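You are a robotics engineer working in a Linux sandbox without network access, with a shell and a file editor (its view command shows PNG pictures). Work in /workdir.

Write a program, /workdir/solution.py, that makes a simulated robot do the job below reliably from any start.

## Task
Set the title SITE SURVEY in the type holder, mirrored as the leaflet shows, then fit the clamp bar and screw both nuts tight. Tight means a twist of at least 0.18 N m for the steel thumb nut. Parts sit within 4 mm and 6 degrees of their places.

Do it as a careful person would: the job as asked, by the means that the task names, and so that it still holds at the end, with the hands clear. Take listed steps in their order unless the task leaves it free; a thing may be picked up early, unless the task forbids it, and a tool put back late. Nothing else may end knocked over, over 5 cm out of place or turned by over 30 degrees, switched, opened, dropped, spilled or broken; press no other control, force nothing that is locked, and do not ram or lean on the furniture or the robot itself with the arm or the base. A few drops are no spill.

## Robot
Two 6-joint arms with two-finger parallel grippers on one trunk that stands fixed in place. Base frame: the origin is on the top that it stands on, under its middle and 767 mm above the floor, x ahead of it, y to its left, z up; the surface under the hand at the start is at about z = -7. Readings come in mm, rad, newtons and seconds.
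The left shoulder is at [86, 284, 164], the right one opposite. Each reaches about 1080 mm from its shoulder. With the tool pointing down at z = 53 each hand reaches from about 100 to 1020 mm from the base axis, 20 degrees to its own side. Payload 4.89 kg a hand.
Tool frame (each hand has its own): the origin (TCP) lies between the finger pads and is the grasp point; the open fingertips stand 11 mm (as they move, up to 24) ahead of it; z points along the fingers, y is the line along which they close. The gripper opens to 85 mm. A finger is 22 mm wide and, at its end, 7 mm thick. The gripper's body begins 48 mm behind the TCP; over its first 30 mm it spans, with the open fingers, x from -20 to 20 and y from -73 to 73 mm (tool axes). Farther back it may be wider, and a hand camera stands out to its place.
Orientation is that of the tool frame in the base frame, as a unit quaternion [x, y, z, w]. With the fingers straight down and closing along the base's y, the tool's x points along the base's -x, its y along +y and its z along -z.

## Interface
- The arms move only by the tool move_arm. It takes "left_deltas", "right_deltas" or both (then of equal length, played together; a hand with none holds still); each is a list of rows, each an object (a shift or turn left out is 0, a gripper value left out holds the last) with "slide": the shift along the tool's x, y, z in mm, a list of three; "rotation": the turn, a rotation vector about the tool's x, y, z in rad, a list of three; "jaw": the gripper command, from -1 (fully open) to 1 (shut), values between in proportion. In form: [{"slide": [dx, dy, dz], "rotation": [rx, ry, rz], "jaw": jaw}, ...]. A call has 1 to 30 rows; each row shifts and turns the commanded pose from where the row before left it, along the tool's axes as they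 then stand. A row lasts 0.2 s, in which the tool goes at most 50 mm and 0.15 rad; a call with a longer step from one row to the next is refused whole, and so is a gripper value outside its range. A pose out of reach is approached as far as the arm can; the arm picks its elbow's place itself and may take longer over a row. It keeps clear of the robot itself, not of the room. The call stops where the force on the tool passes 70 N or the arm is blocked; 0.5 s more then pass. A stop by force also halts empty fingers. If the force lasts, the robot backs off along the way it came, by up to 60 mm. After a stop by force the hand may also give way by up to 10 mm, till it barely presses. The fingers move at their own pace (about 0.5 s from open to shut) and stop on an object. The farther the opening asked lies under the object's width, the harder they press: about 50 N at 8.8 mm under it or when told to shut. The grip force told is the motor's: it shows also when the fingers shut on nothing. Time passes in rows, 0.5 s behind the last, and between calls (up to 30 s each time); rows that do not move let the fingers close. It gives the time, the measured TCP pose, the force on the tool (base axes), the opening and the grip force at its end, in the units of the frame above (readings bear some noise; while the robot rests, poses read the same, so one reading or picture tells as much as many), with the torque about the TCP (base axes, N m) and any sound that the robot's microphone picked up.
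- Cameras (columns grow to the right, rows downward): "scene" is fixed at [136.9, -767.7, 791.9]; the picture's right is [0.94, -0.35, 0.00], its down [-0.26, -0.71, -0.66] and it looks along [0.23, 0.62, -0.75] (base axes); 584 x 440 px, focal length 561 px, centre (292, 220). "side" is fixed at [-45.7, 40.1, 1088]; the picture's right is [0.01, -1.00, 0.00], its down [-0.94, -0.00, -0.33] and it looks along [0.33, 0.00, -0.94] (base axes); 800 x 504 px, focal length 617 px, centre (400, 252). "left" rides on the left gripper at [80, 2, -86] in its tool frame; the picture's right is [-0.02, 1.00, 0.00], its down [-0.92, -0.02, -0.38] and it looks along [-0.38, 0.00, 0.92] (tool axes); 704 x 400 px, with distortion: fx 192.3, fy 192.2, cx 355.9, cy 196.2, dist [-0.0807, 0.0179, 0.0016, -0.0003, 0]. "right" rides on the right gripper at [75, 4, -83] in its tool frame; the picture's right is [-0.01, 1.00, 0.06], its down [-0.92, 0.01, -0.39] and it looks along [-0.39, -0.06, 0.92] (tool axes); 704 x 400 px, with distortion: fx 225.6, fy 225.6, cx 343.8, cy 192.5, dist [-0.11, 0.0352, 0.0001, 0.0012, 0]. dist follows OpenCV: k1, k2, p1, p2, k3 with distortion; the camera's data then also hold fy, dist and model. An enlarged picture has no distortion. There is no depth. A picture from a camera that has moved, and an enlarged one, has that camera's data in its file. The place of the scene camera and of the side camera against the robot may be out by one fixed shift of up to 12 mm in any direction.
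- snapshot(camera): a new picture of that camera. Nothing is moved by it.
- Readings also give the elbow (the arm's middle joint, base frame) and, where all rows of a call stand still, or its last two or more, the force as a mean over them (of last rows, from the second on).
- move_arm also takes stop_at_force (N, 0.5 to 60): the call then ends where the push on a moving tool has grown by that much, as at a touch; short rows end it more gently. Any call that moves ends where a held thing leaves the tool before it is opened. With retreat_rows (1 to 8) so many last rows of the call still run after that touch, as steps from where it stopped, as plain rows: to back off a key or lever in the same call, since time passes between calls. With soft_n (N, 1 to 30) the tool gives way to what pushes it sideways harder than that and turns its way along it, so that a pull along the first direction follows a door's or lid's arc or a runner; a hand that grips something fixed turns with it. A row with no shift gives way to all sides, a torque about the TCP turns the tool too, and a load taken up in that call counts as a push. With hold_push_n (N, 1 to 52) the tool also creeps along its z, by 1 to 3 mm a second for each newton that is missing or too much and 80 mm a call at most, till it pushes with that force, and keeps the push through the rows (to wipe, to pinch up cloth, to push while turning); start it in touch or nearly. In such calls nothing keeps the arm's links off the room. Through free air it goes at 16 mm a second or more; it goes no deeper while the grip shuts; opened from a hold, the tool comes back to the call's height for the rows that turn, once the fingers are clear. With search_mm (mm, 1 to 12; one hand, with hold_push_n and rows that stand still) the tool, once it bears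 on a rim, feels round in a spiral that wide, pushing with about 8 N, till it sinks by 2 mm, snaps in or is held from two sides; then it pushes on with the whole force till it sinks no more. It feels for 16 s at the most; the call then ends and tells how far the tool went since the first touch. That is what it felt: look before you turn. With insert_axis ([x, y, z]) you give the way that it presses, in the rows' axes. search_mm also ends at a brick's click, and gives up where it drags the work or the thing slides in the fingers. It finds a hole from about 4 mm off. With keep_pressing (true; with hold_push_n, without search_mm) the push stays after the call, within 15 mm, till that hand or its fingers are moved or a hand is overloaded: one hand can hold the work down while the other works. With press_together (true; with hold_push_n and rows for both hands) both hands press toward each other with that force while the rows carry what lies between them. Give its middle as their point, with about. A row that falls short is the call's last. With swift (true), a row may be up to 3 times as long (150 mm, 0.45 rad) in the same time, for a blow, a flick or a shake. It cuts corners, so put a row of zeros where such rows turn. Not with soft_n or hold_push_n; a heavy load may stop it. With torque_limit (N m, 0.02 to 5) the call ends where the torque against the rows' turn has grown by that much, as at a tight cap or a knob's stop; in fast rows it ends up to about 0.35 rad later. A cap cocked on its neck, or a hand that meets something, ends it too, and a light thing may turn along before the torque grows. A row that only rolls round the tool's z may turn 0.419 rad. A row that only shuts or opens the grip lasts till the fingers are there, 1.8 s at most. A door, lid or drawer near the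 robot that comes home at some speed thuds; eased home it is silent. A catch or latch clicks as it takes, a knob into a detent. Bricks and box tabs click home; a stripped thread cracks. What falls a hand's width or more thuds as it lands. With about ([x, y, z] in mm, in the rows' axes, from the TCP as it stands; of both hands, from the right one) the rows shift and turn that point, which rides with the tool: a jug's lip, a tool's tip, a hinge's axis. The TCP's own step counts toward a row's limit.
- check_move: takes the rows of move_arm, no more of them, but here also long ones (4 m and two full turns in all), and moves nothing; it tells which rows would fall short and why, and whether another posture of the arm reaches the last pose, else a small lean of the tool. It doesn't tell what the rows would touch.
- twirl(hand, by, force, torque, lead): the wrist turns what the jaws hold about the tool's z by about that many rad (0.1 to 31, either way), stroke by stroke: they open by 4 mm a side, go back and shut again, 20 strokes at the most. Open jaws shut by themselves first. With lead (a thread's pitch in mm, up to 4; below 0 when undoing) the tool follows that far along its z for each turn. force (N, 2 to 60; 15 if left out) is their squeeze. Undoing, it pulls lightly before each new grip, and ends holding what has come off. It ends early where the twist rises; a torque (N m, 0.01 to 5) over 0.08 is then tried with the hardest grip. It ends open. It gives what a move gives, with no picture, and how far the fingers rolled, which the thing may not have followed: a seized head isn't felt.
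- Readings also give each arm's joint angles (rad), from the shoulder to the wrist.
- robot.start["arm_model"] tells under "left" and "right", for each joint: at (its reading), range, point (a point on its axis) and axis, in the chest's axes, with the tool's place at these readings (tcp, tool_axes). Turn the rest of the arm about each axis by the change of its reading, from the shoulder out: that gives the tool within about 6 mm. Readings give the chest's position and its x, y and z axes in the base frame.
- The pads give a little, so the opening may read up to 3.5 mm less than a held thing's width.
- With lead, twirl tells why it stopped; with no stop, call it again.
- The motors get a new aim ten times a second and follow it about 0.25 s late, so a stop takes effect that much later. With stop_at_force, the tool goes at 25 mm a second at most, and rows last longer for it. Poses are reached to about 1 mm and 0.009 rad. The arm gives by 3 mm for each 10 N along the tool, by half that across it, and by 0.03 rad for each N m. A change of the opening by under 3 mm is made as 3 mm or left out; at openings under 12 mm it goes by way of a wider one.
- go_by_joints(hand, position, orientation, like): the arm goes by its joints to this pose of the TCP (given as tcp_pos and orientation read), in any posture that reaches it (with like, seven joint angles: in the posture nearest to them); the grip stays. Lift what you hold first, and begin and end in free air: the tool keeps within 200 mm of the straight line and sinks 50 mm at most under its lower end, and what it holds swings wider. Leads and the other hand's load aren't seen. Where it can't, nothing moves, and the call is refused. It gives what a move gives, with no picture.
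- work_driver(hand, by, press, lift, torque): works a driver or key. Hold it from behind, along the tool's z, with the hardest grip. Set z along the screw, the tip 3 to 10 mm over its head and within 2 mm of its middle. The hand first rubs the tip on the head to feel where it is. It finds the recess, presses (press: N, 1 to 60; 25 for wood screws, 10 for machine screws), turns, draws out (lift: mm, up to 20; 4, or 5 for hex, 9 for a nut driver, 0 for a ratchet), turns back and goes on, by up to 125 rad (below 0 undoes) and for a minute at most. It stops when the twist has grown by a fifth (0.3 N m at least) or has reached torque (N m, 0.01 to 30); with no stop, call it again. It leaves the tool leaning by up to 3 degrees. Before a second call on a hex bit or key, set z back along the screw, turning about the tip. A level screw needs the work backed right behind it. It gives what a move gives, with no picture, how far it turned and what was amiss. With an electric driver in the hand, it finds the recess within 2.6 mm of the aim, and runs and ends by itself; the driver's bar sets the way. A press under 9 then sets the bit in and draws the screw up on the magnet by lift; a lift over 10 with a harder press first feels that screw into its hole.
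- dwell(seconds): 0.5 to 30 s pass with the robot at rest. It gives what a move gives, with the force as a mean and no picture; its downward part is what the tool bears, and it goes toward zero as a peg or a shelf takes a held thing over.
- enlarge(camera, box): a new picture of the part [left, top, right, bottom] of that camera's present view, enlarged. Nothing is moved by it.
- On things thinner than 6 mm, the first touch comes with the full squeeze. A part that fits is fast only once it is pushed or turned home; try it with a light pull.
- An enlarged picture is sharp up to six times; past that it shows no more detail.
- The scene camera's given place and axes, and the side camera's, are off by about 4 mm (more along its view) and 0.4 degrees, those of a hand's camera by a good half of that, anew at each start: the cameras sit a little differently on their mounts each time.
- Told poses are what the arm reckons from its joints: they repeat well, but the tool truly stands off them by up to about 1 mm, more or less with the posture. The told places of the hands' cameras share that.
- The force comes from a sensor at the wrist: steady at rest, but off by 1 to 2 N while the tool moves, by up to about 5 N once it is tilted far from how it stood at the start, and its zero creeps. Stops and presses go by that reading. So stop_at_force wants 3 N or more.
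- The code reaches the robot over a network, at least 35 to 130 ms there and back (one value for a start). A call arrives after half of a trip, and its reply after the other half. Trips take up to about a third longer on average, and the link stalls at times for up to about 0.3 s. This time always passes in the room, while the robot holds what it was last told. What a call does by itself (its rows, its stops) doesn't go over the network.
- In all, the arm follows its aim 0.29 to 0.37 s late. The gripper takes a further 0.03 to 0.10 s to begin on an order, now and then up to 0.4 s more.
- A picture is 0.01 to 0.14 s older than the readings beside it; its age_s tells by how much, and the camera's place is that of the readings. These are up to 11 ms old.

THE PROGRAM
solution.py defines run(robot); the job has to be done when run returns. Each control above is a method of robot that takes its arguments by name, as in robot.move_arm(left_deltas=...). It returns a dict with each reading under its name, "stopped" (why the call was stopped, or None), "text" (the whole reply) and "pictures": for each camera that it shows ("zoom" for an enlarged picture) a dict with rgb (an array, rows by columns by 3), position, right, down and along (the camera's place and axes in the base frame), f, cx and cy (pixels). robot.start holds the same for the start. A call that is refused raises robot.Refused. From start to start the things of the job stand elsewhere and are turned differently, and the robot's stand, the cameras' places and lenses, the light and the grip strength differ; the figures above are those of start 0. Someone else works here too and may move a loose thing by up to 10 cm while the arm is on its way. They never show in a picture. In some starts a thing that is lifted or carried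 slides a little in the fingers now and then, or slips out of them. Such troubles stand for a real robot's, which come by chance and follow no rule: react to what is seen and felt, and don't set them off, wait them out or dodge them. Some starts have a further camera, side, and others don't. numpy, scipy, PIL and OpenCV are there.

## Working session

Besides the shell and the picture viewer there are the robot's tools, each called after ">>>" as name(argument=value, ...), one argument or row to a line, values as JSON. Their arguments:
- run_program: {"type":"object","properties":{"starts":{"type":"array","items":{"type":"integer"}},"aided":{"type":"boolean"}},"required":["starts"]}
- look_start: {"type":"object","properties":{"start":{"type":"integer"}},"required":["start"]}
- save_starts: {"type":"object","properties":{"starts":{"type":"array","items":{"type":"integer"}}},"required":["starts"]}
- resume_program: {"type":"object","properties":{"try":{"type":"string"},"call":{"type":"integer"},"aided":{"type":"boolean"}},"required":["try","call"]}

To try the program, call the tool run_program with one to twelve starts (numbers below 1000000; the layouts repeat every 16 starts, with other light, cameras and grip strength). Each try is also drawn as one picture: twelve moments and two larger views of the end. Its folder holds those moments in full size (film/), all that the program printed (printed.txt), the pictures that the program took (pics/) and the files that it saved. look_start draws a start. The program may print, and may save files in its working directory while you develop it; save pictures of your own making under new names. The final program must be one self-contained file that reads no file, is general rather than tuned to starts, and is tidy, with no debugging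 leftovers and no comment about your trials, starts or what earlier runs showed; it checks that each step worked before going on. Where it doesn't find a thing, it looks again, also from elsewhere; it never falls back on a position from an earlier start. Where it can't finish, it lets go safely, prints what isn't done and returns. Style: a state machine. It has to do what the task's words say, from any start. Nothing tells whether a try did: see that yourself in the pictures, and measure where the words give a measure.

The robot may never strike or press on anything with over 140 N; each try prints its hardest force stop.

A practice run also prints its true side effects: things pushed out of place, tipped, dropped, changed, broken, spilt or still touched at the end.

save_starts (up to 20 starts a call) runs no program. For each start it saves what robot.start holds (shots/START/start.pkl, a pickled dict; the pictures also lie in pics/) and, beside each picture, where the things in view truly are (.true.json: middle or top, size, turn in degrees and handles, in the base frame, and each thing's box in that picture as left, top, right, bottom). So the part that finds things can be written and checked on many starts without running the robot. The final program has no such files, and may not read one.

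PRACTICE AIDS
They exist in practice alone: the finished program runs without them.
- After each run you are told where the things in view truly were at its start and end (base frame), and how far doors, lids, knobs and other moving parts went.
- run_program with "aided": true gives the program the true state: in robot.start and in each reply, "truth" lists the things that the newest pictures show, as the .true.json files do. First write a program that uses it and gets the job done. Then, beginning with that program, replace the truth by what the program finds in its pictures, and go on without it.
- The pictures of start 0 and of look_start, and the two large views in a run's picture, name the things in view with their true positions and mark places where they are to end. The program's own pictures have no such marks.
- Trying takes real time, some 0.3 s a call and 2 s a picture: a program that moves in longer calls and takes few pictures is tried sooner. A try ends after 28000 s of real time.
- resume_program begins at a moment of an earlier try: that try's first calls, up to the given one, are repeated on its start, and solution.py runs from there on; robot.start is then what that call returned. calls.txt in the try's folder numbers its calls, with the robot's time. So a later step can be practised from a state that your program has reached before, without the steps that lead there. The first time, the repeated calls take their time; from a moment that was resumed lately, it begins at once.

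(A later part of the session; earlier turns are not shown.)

View /workdir/pics/a.png

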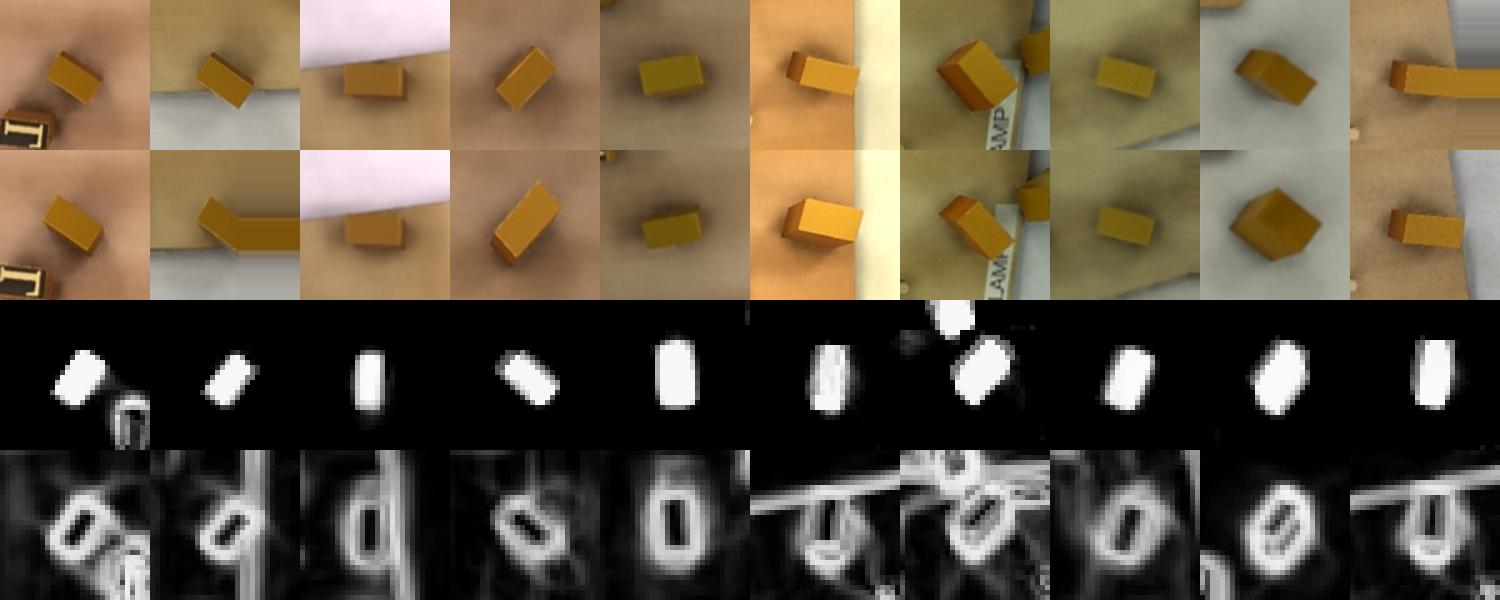

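```bash
cd /workdir; ls dev; wc -l dev/s*.py
```

```text
base0.py
boxes.pkl
build.sh
cache_sv0.pkl
cache_sv13.pkl
cache_sv15.pkl
cache_sv2.pkl
cache_sv21.pkl
cache_sv26.pkl
cache_sv29.pkl
cache_sv3.pkl
cache_sv6.pkl
cache_sv8.pkl
collect.py
fit0.py
fix0_left.pkl
fix0_right.pkl
glyph.txt
glyphs.pkl
glyphs2.pkl
ld.py
lib.py
meas_holder.py
mont.py
s0_head.py
s1_parts.py
s2_vision.py
s2b_pieces.py
s2c_survey.py
s3_arm.py
sv.py
t1.py
t10.py
t11.py
t2.py
t3.py
t4.py
t5.py
t6.py
t7.py
t8.py
t9.py
tomo.py
x1.py
x2.py
x3.py
x4.py
x5.py
x_common.py
xv.py
  191 dev/s0_head.py
  102 dev/s1_parts.py
  182 dev/s2_vision.py
   68 dev/s2b_pieces.py
  145 dev/s2c_survey.py
  140 dev/s3_arm.py
   31 dev/sv.py
  859 total
```

```bash
cd /workdir/dev; cat s0_head.py s1_parts.py
```

```text
"""Sets the title SITE SURVEY in the type holder, fits the clamp bar and tightens both nuts."""

import copy
import itertools
from dataclasses import dataclass, field
from enum import Enum, auto
from functools import cached_property, lru_cache

import cv2
import numpy as np
from scipy.spatial import cKDTree
from scipy.spatial.transform import Rotation

# ---------------------------------------------------------------- geometry

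X, Y, Z = np.eye(3)
DOWN = np.diag([-1.0, 1.0, -1.0])


def unit(v):
    return v / np.maximum(np.linalg.norm(v, axis=-1, keepdims=True), 1e-9)


def turn(axis, degrees):
    return Rotation.from_rotvec(unit(axis) * np.radians(degrees)).as_matrix()


def rotvec(rot):
    return Rotation.from_matrix(rot).as_rotvec()


def from_rotvec(v):
    return Rotation.from_rotvec(v).as_matrix()


def degrees_between(a, b):
    """The angle between two directions, or between two rotations."""
    if a.ndim == 2:
        return np.degrees(np.linalg.norm(rotvec(a.T @ b)))
    return np.degrees(np.arccos(np.clip(unit(a) @ unit(b), -1, 1)))


def heading(v):
    return np.degrees(np.arctan2(v[1], v[0]))


def wrap(degrees):
    return (degrees + 180) % 360 - 180


class Pose:
    """A rigid motion: rot holds the axes as columns, pos is the origin."""

    def __init__(self, rot=np.eye(3), pos=(0, 0, 0)):
        self.rot = np.array(rot, float)
        self.pos = np.array(pos, float)

    def __matmul__(self, other):
        return Pose(self.rot @ other.rot, self(other.pos))

    def __call__(self, points):
        return np.asarray(points, float) @ self.rot.T + self.pos

    def inverse(self):
        return Pose(self.rot.T, -self.pos @ self.rot)

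    def shifted(self, by):
        return Pose(self.rot, self.pos + by)


class Prism:
    """A convex outline, counter-clockwise, drawn out along z; each side may be bevelled at the top."""

    def __init__(self, outline, bottom, top, bevels=0.0):
        outline = np.array(outline, float)
        along = np.roll(outline, -1, 0) - outline
        self.bevels = np.broadcast_to(bevels, len(outline))
        self.sides = unit(np.c_[along[:, 1], -along[:, 0], np.zeros(len(along))])
        walls, cut = (self.sides[:, :2] * outline).sum(1), self.bevels > 0
        self.normals = np.vstack([self.sides, Z, -Z, unit(self.sides + Z)[cut]])
        self.offsets = np.r_[walls, top, -bottom, (walls + top - self.bevels)[cut] / np.sqrt(2)]
        self.corners = np.vstack([at_height(outline, bottom), at_height(outline, top)])

    def hides(self, points, eye, margin):
        """Which of the points the prism, grown by margin, hides from the eye."""
        room = self.offsets + margin - points @ self.normals.T
        rate = (eye - points) @ self.normals.T
        reach = room / np.where(np.abs(rate) < 1e-9, 1e-9, rate)
        enter = np.where(rate < -1e-9, reach, 0).max(1)
        leave = np.where(rate >= -1e-9, reach, 1).min(1)
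        return np.maximum(enter, 0) < leave

    def distance(self, points):
        return (points @ self.normals.T - self.offsets).max(1)

    def edges(self):
        """Each edge as its ends, the normals of its two faces and whether it is on a round wall."""
        sides, bevels = self.sides, self.bevels
        low, top = np.split(self.corners, 2)
        inner = [top[i] - np.linalg.pinv(sides[[i - 1, i]]) @ bevels[[i - 1, i]] for i in range(len(top))]
        for i in range(len(top)):
            side, drop = sides[i - 1], bevels[i - 1] * Z
            yield low[i - 1], low[i], side, -Z, False
            yield low[i], top[i] - np.maximum(drop, bevels[i] * Z), side, sides[i], side @ sides[i] > 0.85
            yield inner[i - 1], inner[i], side + np.sign(drop), Z, False
            if drop.any():
                yield top[i - 1] - drop, top[i] - drop, side, side + Z, False


def at_height(outline, z):
    return np.c_[outline, np.full(len(outline), z)]


def block(x0, x1, y0, y1, z0, z1, bevels=0.0):
    """A box; its sides count from the one that faces -y."""
    (x0, x1), (y0, y1) = sorted((x0, x1)), sorted((y0, y1))
    return Prism([(x0, y0), (x1, y0), (x1, y1), (x0, y1)], z0, z1, bevels)


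def circle(x, y, radius, count=32):
    angles = np.arange(count) * 2 * np.pi / count
    return np.c_[x + radius * np.cos(angles), y + radius * np.sin(angles)]


class Shape:
    """A body made of prisms, with points spread along the edges that a camera can see.

    marks are further level outlines on it, each as (outline, height, +1 if it faces up or -1).
    """

    def __init__(self, prisms, spacing, marks=()):
        self.prisms = prisms
        self.corners = np.vstack([prism.corners for prism in prisms])
        edges = [edge for prism in prisms for edge in prism.edges()]
        for outline, height, facing in marks:
            ring = at_height(outline, height)
            edges += [(ring[i - 1], ring[i], facing * Z, facing * Z, False) for i in range(len(ring))]
        rows = []
        for a, b, first, second, rounded in edges:
            count = max(1, int(np.linalg.norm(b - a) / spacing + 0.37))
            for t in (np.arange(count) + 0.5) / count:
                rows.append(np.concatenate([a + t * (b - a), unit(b - a), first, second, [rounded]]))
        rows = np.array(rows)
        self.points, self.tangents, self.first, self.second = np.split(rows[:, :12], 4, 1)
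        self.rounded = rows[:, 12] > 0

    def seen_from(self, eye):
        """The indices of the edge points that show from the eye."""
        first = ((eye - self.points) * self.first).sum(1) > 0
        second = ((eye - self.points) * self.second).sum(1) > 0
        seen = np.flatnonzero(np.where(self.rounded, first ^ second, first | second))
        for prism in self.prisms:
            seen = seen[~prism.hides(self.points[seen], eye, -0.05)]
        return seen


@dataclass(eq=False)
class Body:
    """A shape at a place, at a size."""

    name: str
    shape: Shape
    pose: Pose
    scale: float = 1.0
    score: float = 0.0

    def world(self, points):
        return self.pose(np.asarray(points, float) * self.scale)

    def local(self, points):
        return self.pose.inverse()(points) / self.scale

    def at(self, pose):
        return Body(self.name, self.shape, pose, self.scale, self.score)

    def hides(self, points, eye, margin):
        points, eye = self.local(points), self.local(eye)
        return np.any([prism.hides(points, eye, margin) for prism in self.shape.prisms], 0)

    def distance(self, points):
        points = self.local(np.atleast_2d(points))
        return self.scale * np.min([prism.distance(points) for prism in self.shape.prisms], 0)

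    @property
    def corners(self):
        return self.world(self.shape.corners)

    @property
    def points(self):
        return self.world(self.shape.points)


# ---------------------------------------------------------------- the gripper

PAD_HALF_WIDTH, PAD_LENGTH, PAD_THICKNESS = 11.0, 37.3, 6.6


def tip_ahead(gap):
    """How far the fingertips stand ahead of the TCP; the fingers swing on parallel links."""
    return np.sqrt(57.17 ** 2 - (gap / 2 - 5.44) ** 2) - 32.85


@lru_cache(None)
def gripper_shape(gap):
    tip, half = tip_ahead(gap), gap / 2
    prisms = [block(-20, 20, -73, 73, -78, -46), block(-40, 40, -62, 62, -150, -70)]
    for s in (-1, 1):
        prisms += [block(-PAD_HALF_WIDTH, PAD_HALF_WIDTH, s * half, s * (half + PAD_THICKNESS), tip - PAD_LENGTH, tip),
                   block(-8, 8, s * half, s * (half + 14), tip - PAD_LENGTH, tip - 5),
                   block(-14, 14, s * (half + 1), s * (half + 36), -48, tip - 35),
                   block(-19, 19, s * (half + 1), s * min(half + 50, 73), -48, tip - 52)]
    return Shape(prisms, 6.0)


def pads_body(tool, gap):
    """The two finger pads in detail, as a mark for the hand's camera."""
    tip, half, radius, rubber = tip_ahead(gap), gap / 2, 4.9, 1.55
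    arc = circle(PAD_HALF_WIDTH - radius, tip - radius, radius, 20)[:6]
    back = [(-PAD_HALF_WIDTH, tip - PAD_LENGTH), (PAD_HALF_WIDTH, tip - PAD_LENGTH)]
    outline = np.vstack([back, arc, arc[::-1] * (-1, 1)])
    layers = [sorted((s * (half + a), s * (half + b)))
              for s in (-1, 1) for a, b in ((0, rubber), (rubber, PAD_THICKNESS))]
    return Body("pads", Shape([Prism(outline, *layer) for layer in layers], 1.5), tool @ Pose(turn(X, 90)))


# ---------------------------------------------------------------- the parts, at their nominal size

FLOOR, LEDGE, FENCE_TOP, STUD_TOP = 11.0, 14.2, 21.3, 28.5
FENCE_Y, STOP_X = 18.5, 81.2
STUDS = np.array([[112.0, -15.0, STUD_TOP], [-112.0, -15.0, STUD_TOP]])
HOLDER = Shape([block(-127.3, 127.3, -31.5, 31.6, 0, FLOOR),
                block(-126.9, 126.9, -31.5, -3.05, FLOOR, LEDGE, (0, 0, 1, 0)),
                block(-90, 90, FENCE_Y, 31.6, FLOOR, FENCE_TOP, (1, 0, 0, 0)),
                *(block(s * 81.3, s * 89.8, -2.7, FENCE_Y, FLOOR, 20.5) for s in (-1, 1)),
                *(Prism(circle(x, y, 3.03, 16), LEDGE, top, 1.0) for x, y, top in STUDS)], 2.5)

BAR_HALF_WIDTH, BAR_THICKNESS, KNOB_RADIUS, KNOB_TOP = 11.45, 8.0, 6.5, 19.3
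BAR_OUTLINE = np.vstack([circle(x * 121, y * (BAR_HALF_WIDTH - 3), 3, 12)[np.arange(3 * i, 3 * i + 4) % 12]
                         for i, (x, y) in enumerate(((1, 1), (-1, 1), (-1, -1), (1, -1)))])
BAR = Shape([Prism(BAR_OUTLINE, 0, BAR_THICKNESS), Prism(circle(0, 0, KNOB_RADIUS, 24), BAR_THICKNESS, KNOB_TOP, 0.8)],
            3.0, [(circle(x, 0, 3.3, 24), BAR_THICKNESS, 1) for x in STUDS[:, 0]])

NUT_RADIUS, NUT_HEIGHT = 11.85, 11.0
NUT = Shape([Prism(circle(0, 0, NUT_RADIUS), 0, NUT_HEIGHT)], 2.0, [(circle(0, 0, 3.18, 32), NUT_HEIGHT, 1)])

TITLE = "SITE SURVEY"
WIDTHS = {"E": 14, "I": 10, "L": 12, "N": 21, "O": 21, "R": 16, "S": 13, "T": 15, "U": 17, "V": 18, "Y": 19, " ": 11}
DEPTH, SHOULDER, FACE, SPACE_HEIGHT = 21.0, 21.85, 23.3, 20.0

# The letters' outlines as they read; each corner is two digits across and two digits up.
GLYPHS = {
    "E": "0199 9299 9376 9173 8673 8289 4791 4089 4155 6654 6856 7065 7865 7735 7235 7036 6746 4045 4108 8509 "
         "9126 9927 9700 0000 0005 1207 1413 1491 0193",
    "I": "9899 9793 7391 7210 7907 9806 9900 9600 0000 0005 2608 2691 0093 0099",
    "L": "0199 5599 5493 3990 3910 4108 8309 8712 9129 9930 9912 9500 0000 0005 1307 1409 1490 1192 0095",
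    "N": "9999 6899 6893 7891 7838 3499 0099 0093 1391 1308 0006 0000 3300 3306 2208 2278 7900 8700 8791 9993",
    "O": "8489 9082 9572 9951 9838 9526 9119 8511 7605 6601 4000 2305 1511 0819 0136 0057 0165 0575 1588 3196 "
         "4999 6897 7595 / 5691 4791 3788 2878 2565 2444 2724 3314 4308 5508 6311 7018 7431 7558 7274 7080 "
         "6586",
    "R": "0099 5899 6995 7690 8279 8364 7852 6643 8908 9905 9900 7000 4342 3441 3408 4406 4600 0000 0005 1208 "
         "1191 0093 / 5389 3390 3450 5151 5653 6058 6267 6177 5886",
    "S": "8996 8873 7974 7586 5491 3891 2987 2583 2477 2871 3567 7656 9148 9740 9932 9721 9414 8105 5900 3000 "
         "0104 0030 0931 1416 1714 3807 5107 6610 7316 7523 7429 6735 2247 0856 0361 0072 0180 0788 1995 3699 "
         "6299",
    "T": "9999 9971 9272 9090 6391 6290 6208 7706 7800 7700 2200 2206 3507 3809 3890 3491 1090 0771 0071 0099",
    "U": "0099 4699 4594 3491 3431 3622 3917 4513 5410 6412 7115 7621 7929 7990 6793 6699 9999 9994 8890 8828 "
         "8416 7506 6703 5700 3900 2705 1713 1128 1189 1091 0193",
    "V": "9999 9993 9091 5400 4700 4404 0990 0194 0099 4099 4094 3292 3290 5731 8190 7394 7299",
    "Y": "9999 9993 8991 6239 6208 7605 7700 2500 2505 4008 3938 1191 0193 0099 4999 4893 3791 5851 7891 7792 "
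         "6893 6799",
}


def glyph(letter, width, height):
    """The letter's outlines at this size, about its middle; a width below zero mirrors it."""
    return [(np.array([divmod(int(corner), 100) for corner in ring.split()]) / 99 - 0.5) * (width, height)
            for ring in GLYPHS[letter].split("/")]


def face_glyph(letter):
    return glyph(letter, 2.25 - WIDTHS[letter], 15.55)


def piece_size(letter):
    return np.array([WIDTHS[letter], DEPTH, SPACE_HEIGHT if letter == " " else SHOULDER])


@lru_cache(None)
def piece_shape(letter):
    """A type piece: x across the letter, y toward its head, z from the foot up to the face."""
    width, depth, height = piece_size(letter) - (0.12, 0, 0)
    marks = [(ring, FACE, 1) for ring in face_glyph(letter)] if letter in GLYPHS else []
    return Shape([block(-width / 2, width / 2, -depth / 2, depth / 2, 0, height, 0.3)], 1.2, marks)
```

```bash
cd /workdir/dev; cat s2_vision.py s2b_pieces.py
```

```text
# ---------------------------------------------------------------- pictures and edge fitting


def camera_pose(picture):
    axes = np.c_[picture["right"], picture["down"], picture["along"]]
    return Pose(from_rotvec(rotvec(axes)), picture["position"])


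class View:
    """An enlarged picture of a hand's camera, with the hand that stands in it."""

    def __init__(self, picture, tool, mount, gap):
        self.rgb, self.f = picture["rgb"], picture["f"]
        self.centre = np.array([picture["cx"], picture["cy"]]) - 0.5
        self.tool, self.pose = tool, tool @ mount
        self.eye = self.pose.pos
        self.screens = [Body("hand", gripper_shape(round(gap)), tool)]

    def reduced(self, point, pixels_per_mm):
        """The same view with no more than this resolution at the point."""
        factor = min(1.0, pixels_per_mm / self.pixels_per_mm(point))
        view = copy.copy(self)
        for cached in ("smooth", "grain", "structure"):
            view.__dict__.pop(cached, None)
        view.rgb = cv2.resize(self.rgb, None, fx=factor, fy=factor, interpolation=cv2.INTER_AREA)
        view.f, view.centre = self.f * factor, (self.centre + 0.5) * factor - 0.5
        return view

    @cached_property
    def smooth(self):
        return cv2.GaussianBlur(np.sqrt(self.rgb.astype(np.float32) + 10), (0, 0), 0.9)

    @cached_property
    def grain(self):
        """The step in colour that an edge has to exceed."""
        steps = np.linalg.norm(self.smooth[::3, 2:] - self.smooth[::3, :-2], axis=2)
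        return max(0.12, 2.5 * float(np.median(steps)))

    @cached_property
    def structure(self):
        """The products xx, xy and yy of the colour gradient at each pixel."""
        dx, dy = (cv2.Sobel(self.smooth, cv2.CV_32F, *order, scale=0.25) for order in ((1, 0), (0, 1)))
        return cv2.GaussianBlur(np.dstack([(dx * dx).sum(2), (dx * dy).sum(2), (dy * dy).sum(2)]), (0, 0), 1)

    def project(self, points):
        local = (points - self.eye) @ self.pose.rot
        return self.centre + self.f * local[..., :2] / np.maximum(local[..., 2:], 1)

    def rays(self, pixels):
        return unit(at_height((np.atleast_2d(pixels) - self.centre) / self.f, 1.0) @ self.pose.rot.T)

    def on_level(self, pixels, z):
        rays = self.rays(pixels)
        return self.eye + rays * (z - self.eye[2]) / np.minimum(rays[:, 2:], -0.05)

    def pixels_per_mm(self, point):
        return self.f / max((point - self.eye) @ self.pose.rot[:, 2], 30)

    def shows(self, points, others=()):
        pixels = self.project(points)
        shown = np.all((pixels > 3) & (pixels < np.array(self.rgb.shape[1::-1]) - 4), 1)
        for body in (*self.screens, *others):
            shown[shown] = ~body.hides(points[shown], self.eye, 0.7)
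        return shown

    def edge_support(self, pixels, directions):
        """From 0 to 1, how clearly an edge that runs this way in space shows at each pixel."""
        local = directions @ self.pose.rot
        u, v = (self.f * local[..., i] - (pixels[..., i] - self.centre[i]) * local[..., 2] for i in (0, 1))
        xx, xy, yy = cv2.split(sample(self.structure, pixels))
        along = (u * u * xx + 2 * u * v * xy + v * v * yy) / (u * u + v * v + 1e-6)
        return np.maximum(xx + yy - 6 * along, 0) / (xx + yy + (1.5 * self.grain) ** 2)


def sample(image, pixels):
    """The image's values at a two-dimensional array of pixels."""
    pixels = pixels.astype(np.float32)
    return cv2.remap(image, pixels[..., 0], pixels[..., 1], cv2.INTER_LINEAR, borderMode=cv2.BORDER_REPLICATE)


def showing(view, body, others):
    """The body's edge points that show in the view, and their directions."""
    seen = body.shape.seen_from(body.local(view.eye))
    points = body.world(body.shape.points[seen])
    shown = view.shows(points, others)
    return points[shown], body.shape.tangents[seen[shown]] @ body.pose.rot.T


def grid(step, *spans):
    axes = [np.arange(-int(span / step), int(span / step) + 1) * step for span in spans]
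    return np.stack(np.meshgrid(*axes, indexing="ij"), -1).reshape(-1, len(spans))


def seek(guesses, views, step, spans, others=()):
    """Shifts each guess over a grid in its own axes; returns the one that the edges support best."""
    views = [view.reduced(guesses[0].pose.pos, 2.5 / step) for view in views]
    results = []
    for body in guesses:
        shifts = grid(step, *spans) @ body.pose.rot.T
        total, count = np.zeros(len(shifts)), 0
        for view in views:
            points, directions = showing(view, body, others)
            if len(points):
                pick = np.linspace(0, len(points) - 1, min(len(points), 150)).astype(int)
                pixels = view.project(points[pick] + shifts[:, None])
                total += view.edge_support(pixels, directions[pick]).mean(1) * len(points)
                count += len(points)
        results.append(body.at(body.pose.shifted(shifts[total.argmax()])))
        results[-1].score = total.max() / max(count, 20)
    return best_of(results)


def best_of(bodies):
    return max(bodies, key=lambda body: body.score)


def match_edges(view, body, reach, others):
    """Seeks the body's edges within reach (mm) of where they should show.

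    Returns the edge points that were found, the normals of the planes through the eye and the
    found edges, and how many points should show.
    """
    points, directions = showing(view, body, others)
    if not len(points):
        return points, points, 0
    pixels = view.project(points)
    along = unit(view.project(points + 0.1 * directions) - pixels)
    across = np.c_[-along[:, 1], along[:, 0]]
    span = reach * view.pixels_per_mm(points.mean(0)) + 1
    offsets = np.arange(-int(span) - 2, int(span) + 3)
    lines = pixels[:, None] + offsets[None, :, None] * across[:, None]
    profile = np.mean([sample(view.smooth, lines + k * along[:, None]) for k in (-2, 0, 2)], 0)
    step = np.linalg.norm(profile[:, 2:] - profile[:, :-2], axis=2)
    left, peak, right, offsets = step[:, :-2], step[:, 1:-1], step[:, 2:], offsets[2:-2]
    merit = ((peak >= left) & (peak > right) & (peak > view.grain)) * np.sqrt(peak)
    merit = merit * np.exp(-(offsets / span) ** 2)
    found = np.flatnonzero(merit.max(1) > 0)
    best = found, merit.argmax(1)[found]
    bend = np.minimum(left[best] - 2 * peak[best] + right[best], -1e-6)
    shift = offsets[best[1]] + 0.5 * (left[best] - right[best]) / bend
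    edge = pixels[found] + shift[:, None] * across[found]
    return points[found], unit(np.cross(view.rays(edge), view.rays(edge + along[found]))), len(points)


def fit(body, views, reaches, slack, others=()):
    """Moves the body onto the edges in the views, in rounds of shrinking reach.

    slack is how far it may be out: along and about its own axes (mm, degrees) and in size.
    The score of the result is the share of its edge points that lie on an edge.
    """
    stiffness = 1 / np.square(np.r_[slack[:3], np.radians(slack[3:6]), slack[6]] + 1e-7)
    moved = np.zeros(7)
    body = body.at(body.pose)
    for reach in reaches:
        rows, misses, expected = [], [], 0
        for view in views:
            points, normals, count = match_edges(view, body, reach, others)
            local, normal = body.local(points), normals @ body.pose.rot
            rows.append(np.c_[normal, body.scale * np.cross(local, normal), (local * normal).sum(1)])
            misses.append((normals * (points - view.eye)).sum(1))
            expected += count
        rows, misses, change = np.vstack(rows), np.concatenate(misses), np.zeros(7)
        for _ in range(4):
            weighted = rows.T * 4 / (1 + ((misses + rows @ change) / (0.4 * reach)) ** 2)
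            change = -np.linalg.solve(weighted @ rows + np.diag(stiffness), weighted @ misses + stiffness * moved)
        moved += change
        body.pose = body.pose @ Pose(from_rotvec(change[3:6]), change[:3])
        body.scale += change[6]
        body.score = np.count_nonzero(np.abs(misses + rows @ change) < 0.7 * reach) / max(expected, 20)
    return body


def true_mount(views, gap):
    """Where the camera truly sits on the tool, judged by the finger pads in its views."""
    for view in views:
        view.screens = []
    told = pads_body(views[0].tool, gap)
    starts = [seek([told], views, 0.7, (4.5, 5.5, 4.5)), told]
    seen = best_of([fit(start, views, (1.0, 0.7, 0.5, 0.3, 0.3), (5, 5, 5, 0.3, 0.3, 0.3, 0)) for start in starts])
    return views[0].tool.inverse() @ told.pose @ seen.pose.inverse() @ views[0].pose, seen.score


# ---------------------------------------------------------------- telling the type pieces


@lru_cache(None)
def box_turns():
    """A grid of all the ways that a box can stand, the level ones first."""
    leans = grid(4.0, 44, 44)
    leans = leans[np.argsort(np.linalg.norm(leans, axis=1))][:400]
    leans = from_rotvec(np.radians(at_height(leans, 0)))
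    return (leans[:, None] @ np.array([turn(Z, yaw) for yaw in range(0, 90, 2)])).reshape(-1, 3, 3)


def likely_turns(views, middle, count=4):
    """The sets of box axes that explain most of the straight edges near the middle."""
    turns, detector = box_turns().astype(np.float32), cv2.createLineSegmentDetector()
    votes = np.zeros(len(turns))
    for view, channel in itertools.product(views, (0, 2)):
        lines = detector.detect(np.clip(view.smooth[..., channel] * 19 - 55, 0, 255).astype(np.uint8))[0]
        if lines is None:
            continue
        a, b = lines[:, 0, :2], lines[:, 0, 2:]
        lengths = np.linalg.norm(b - a, axis=1) / view.pixels_per_mm(middle)
        away = np.linalg.norm((a + b) / 2 - view.project(middle), axis=1) / view.pixels_per_mm(middle)
        near = (lengths > 4) & (lengths < 30) & (away < 24)
        if near.any():
            normals = unit(np.cross(view.rays(a[near]), view.rays(b[near]))).astype(np.float32)
            breadth = np.sqrt(1.001 - (unit(middle - view.eye) @ turns) ** 2).astype(np.float32)
            misfit = (np.abs(normals @ turns) / breadth[:, None]).min(2)
            votes += np.exp(-(misfit / 0.04) ** 2) @ lengths[near]
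    votes[:45] *= 1.1
    chosen = []
    for _ in range(count):
        chosen.append(box_turns()[votes.argmax()])
        votes[np.abs(chosen[-1].T @ turns).max(2).min(1) > np.cos(np.radians(9))] = -1
    return chosen


def likely_boxes(views, middle, rot, scale):
    """For a box with these axes, the best place for each size of piece: (support, size, pose)."""
    half = 27
    side = 2 * half + 1
    frame = Pose(rot, middle)
    voxels = frame(grid(1.0, half, half, half) * scale).reshape(-1, side, 3)
    sums, counts = {}, {}
    for view in views:
        pixels, eye = view.project(voxels), frame.inverse()(view.eye)
        for axis in range(3):
            running = view.edge_support(pixels, rot[:, axis]).reshape(side, side, side).cumsum(axis, np.float32)
            a, b = (axis + 1) % 3, (axis + 2) % 3
            for i, j in itertools.product((0, 1), repeat=2):
                if eye[a] * (2 * i - 1) > 12 or eye[b] * (2 * j - 1) > 12:
                    sums[axis, i, j] = sums.get((axis, i, j), 0) + running
                    counts[axis, i, j] = counts.get((axis, i, j), 0) + 1
    boxes = []
    for narrow, width in itertools.product(range(3), range(10, 21)):
        size = np.full(3, 21)
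        size[narrow] = width
        total, length = 0, 0
        for (axis, i, j), running in sums.items():
            for end, sign in ((0, -1), (1, 1)):
                corner = np.roll([end, i, j], axis) * size
                total = total + sign * running[tuple(slice(c, c + side - s) for c, s in zip(corner, size))]
            length += counts[axis, i, j] * size[axis]
        corner = np.array(np.unravel_index(total.argmax(), total.shape))
        boxes.append((total.max() / length, size, Pose(rot, frame((corner + size / 2 - half) * scale))))
    return boxes
```

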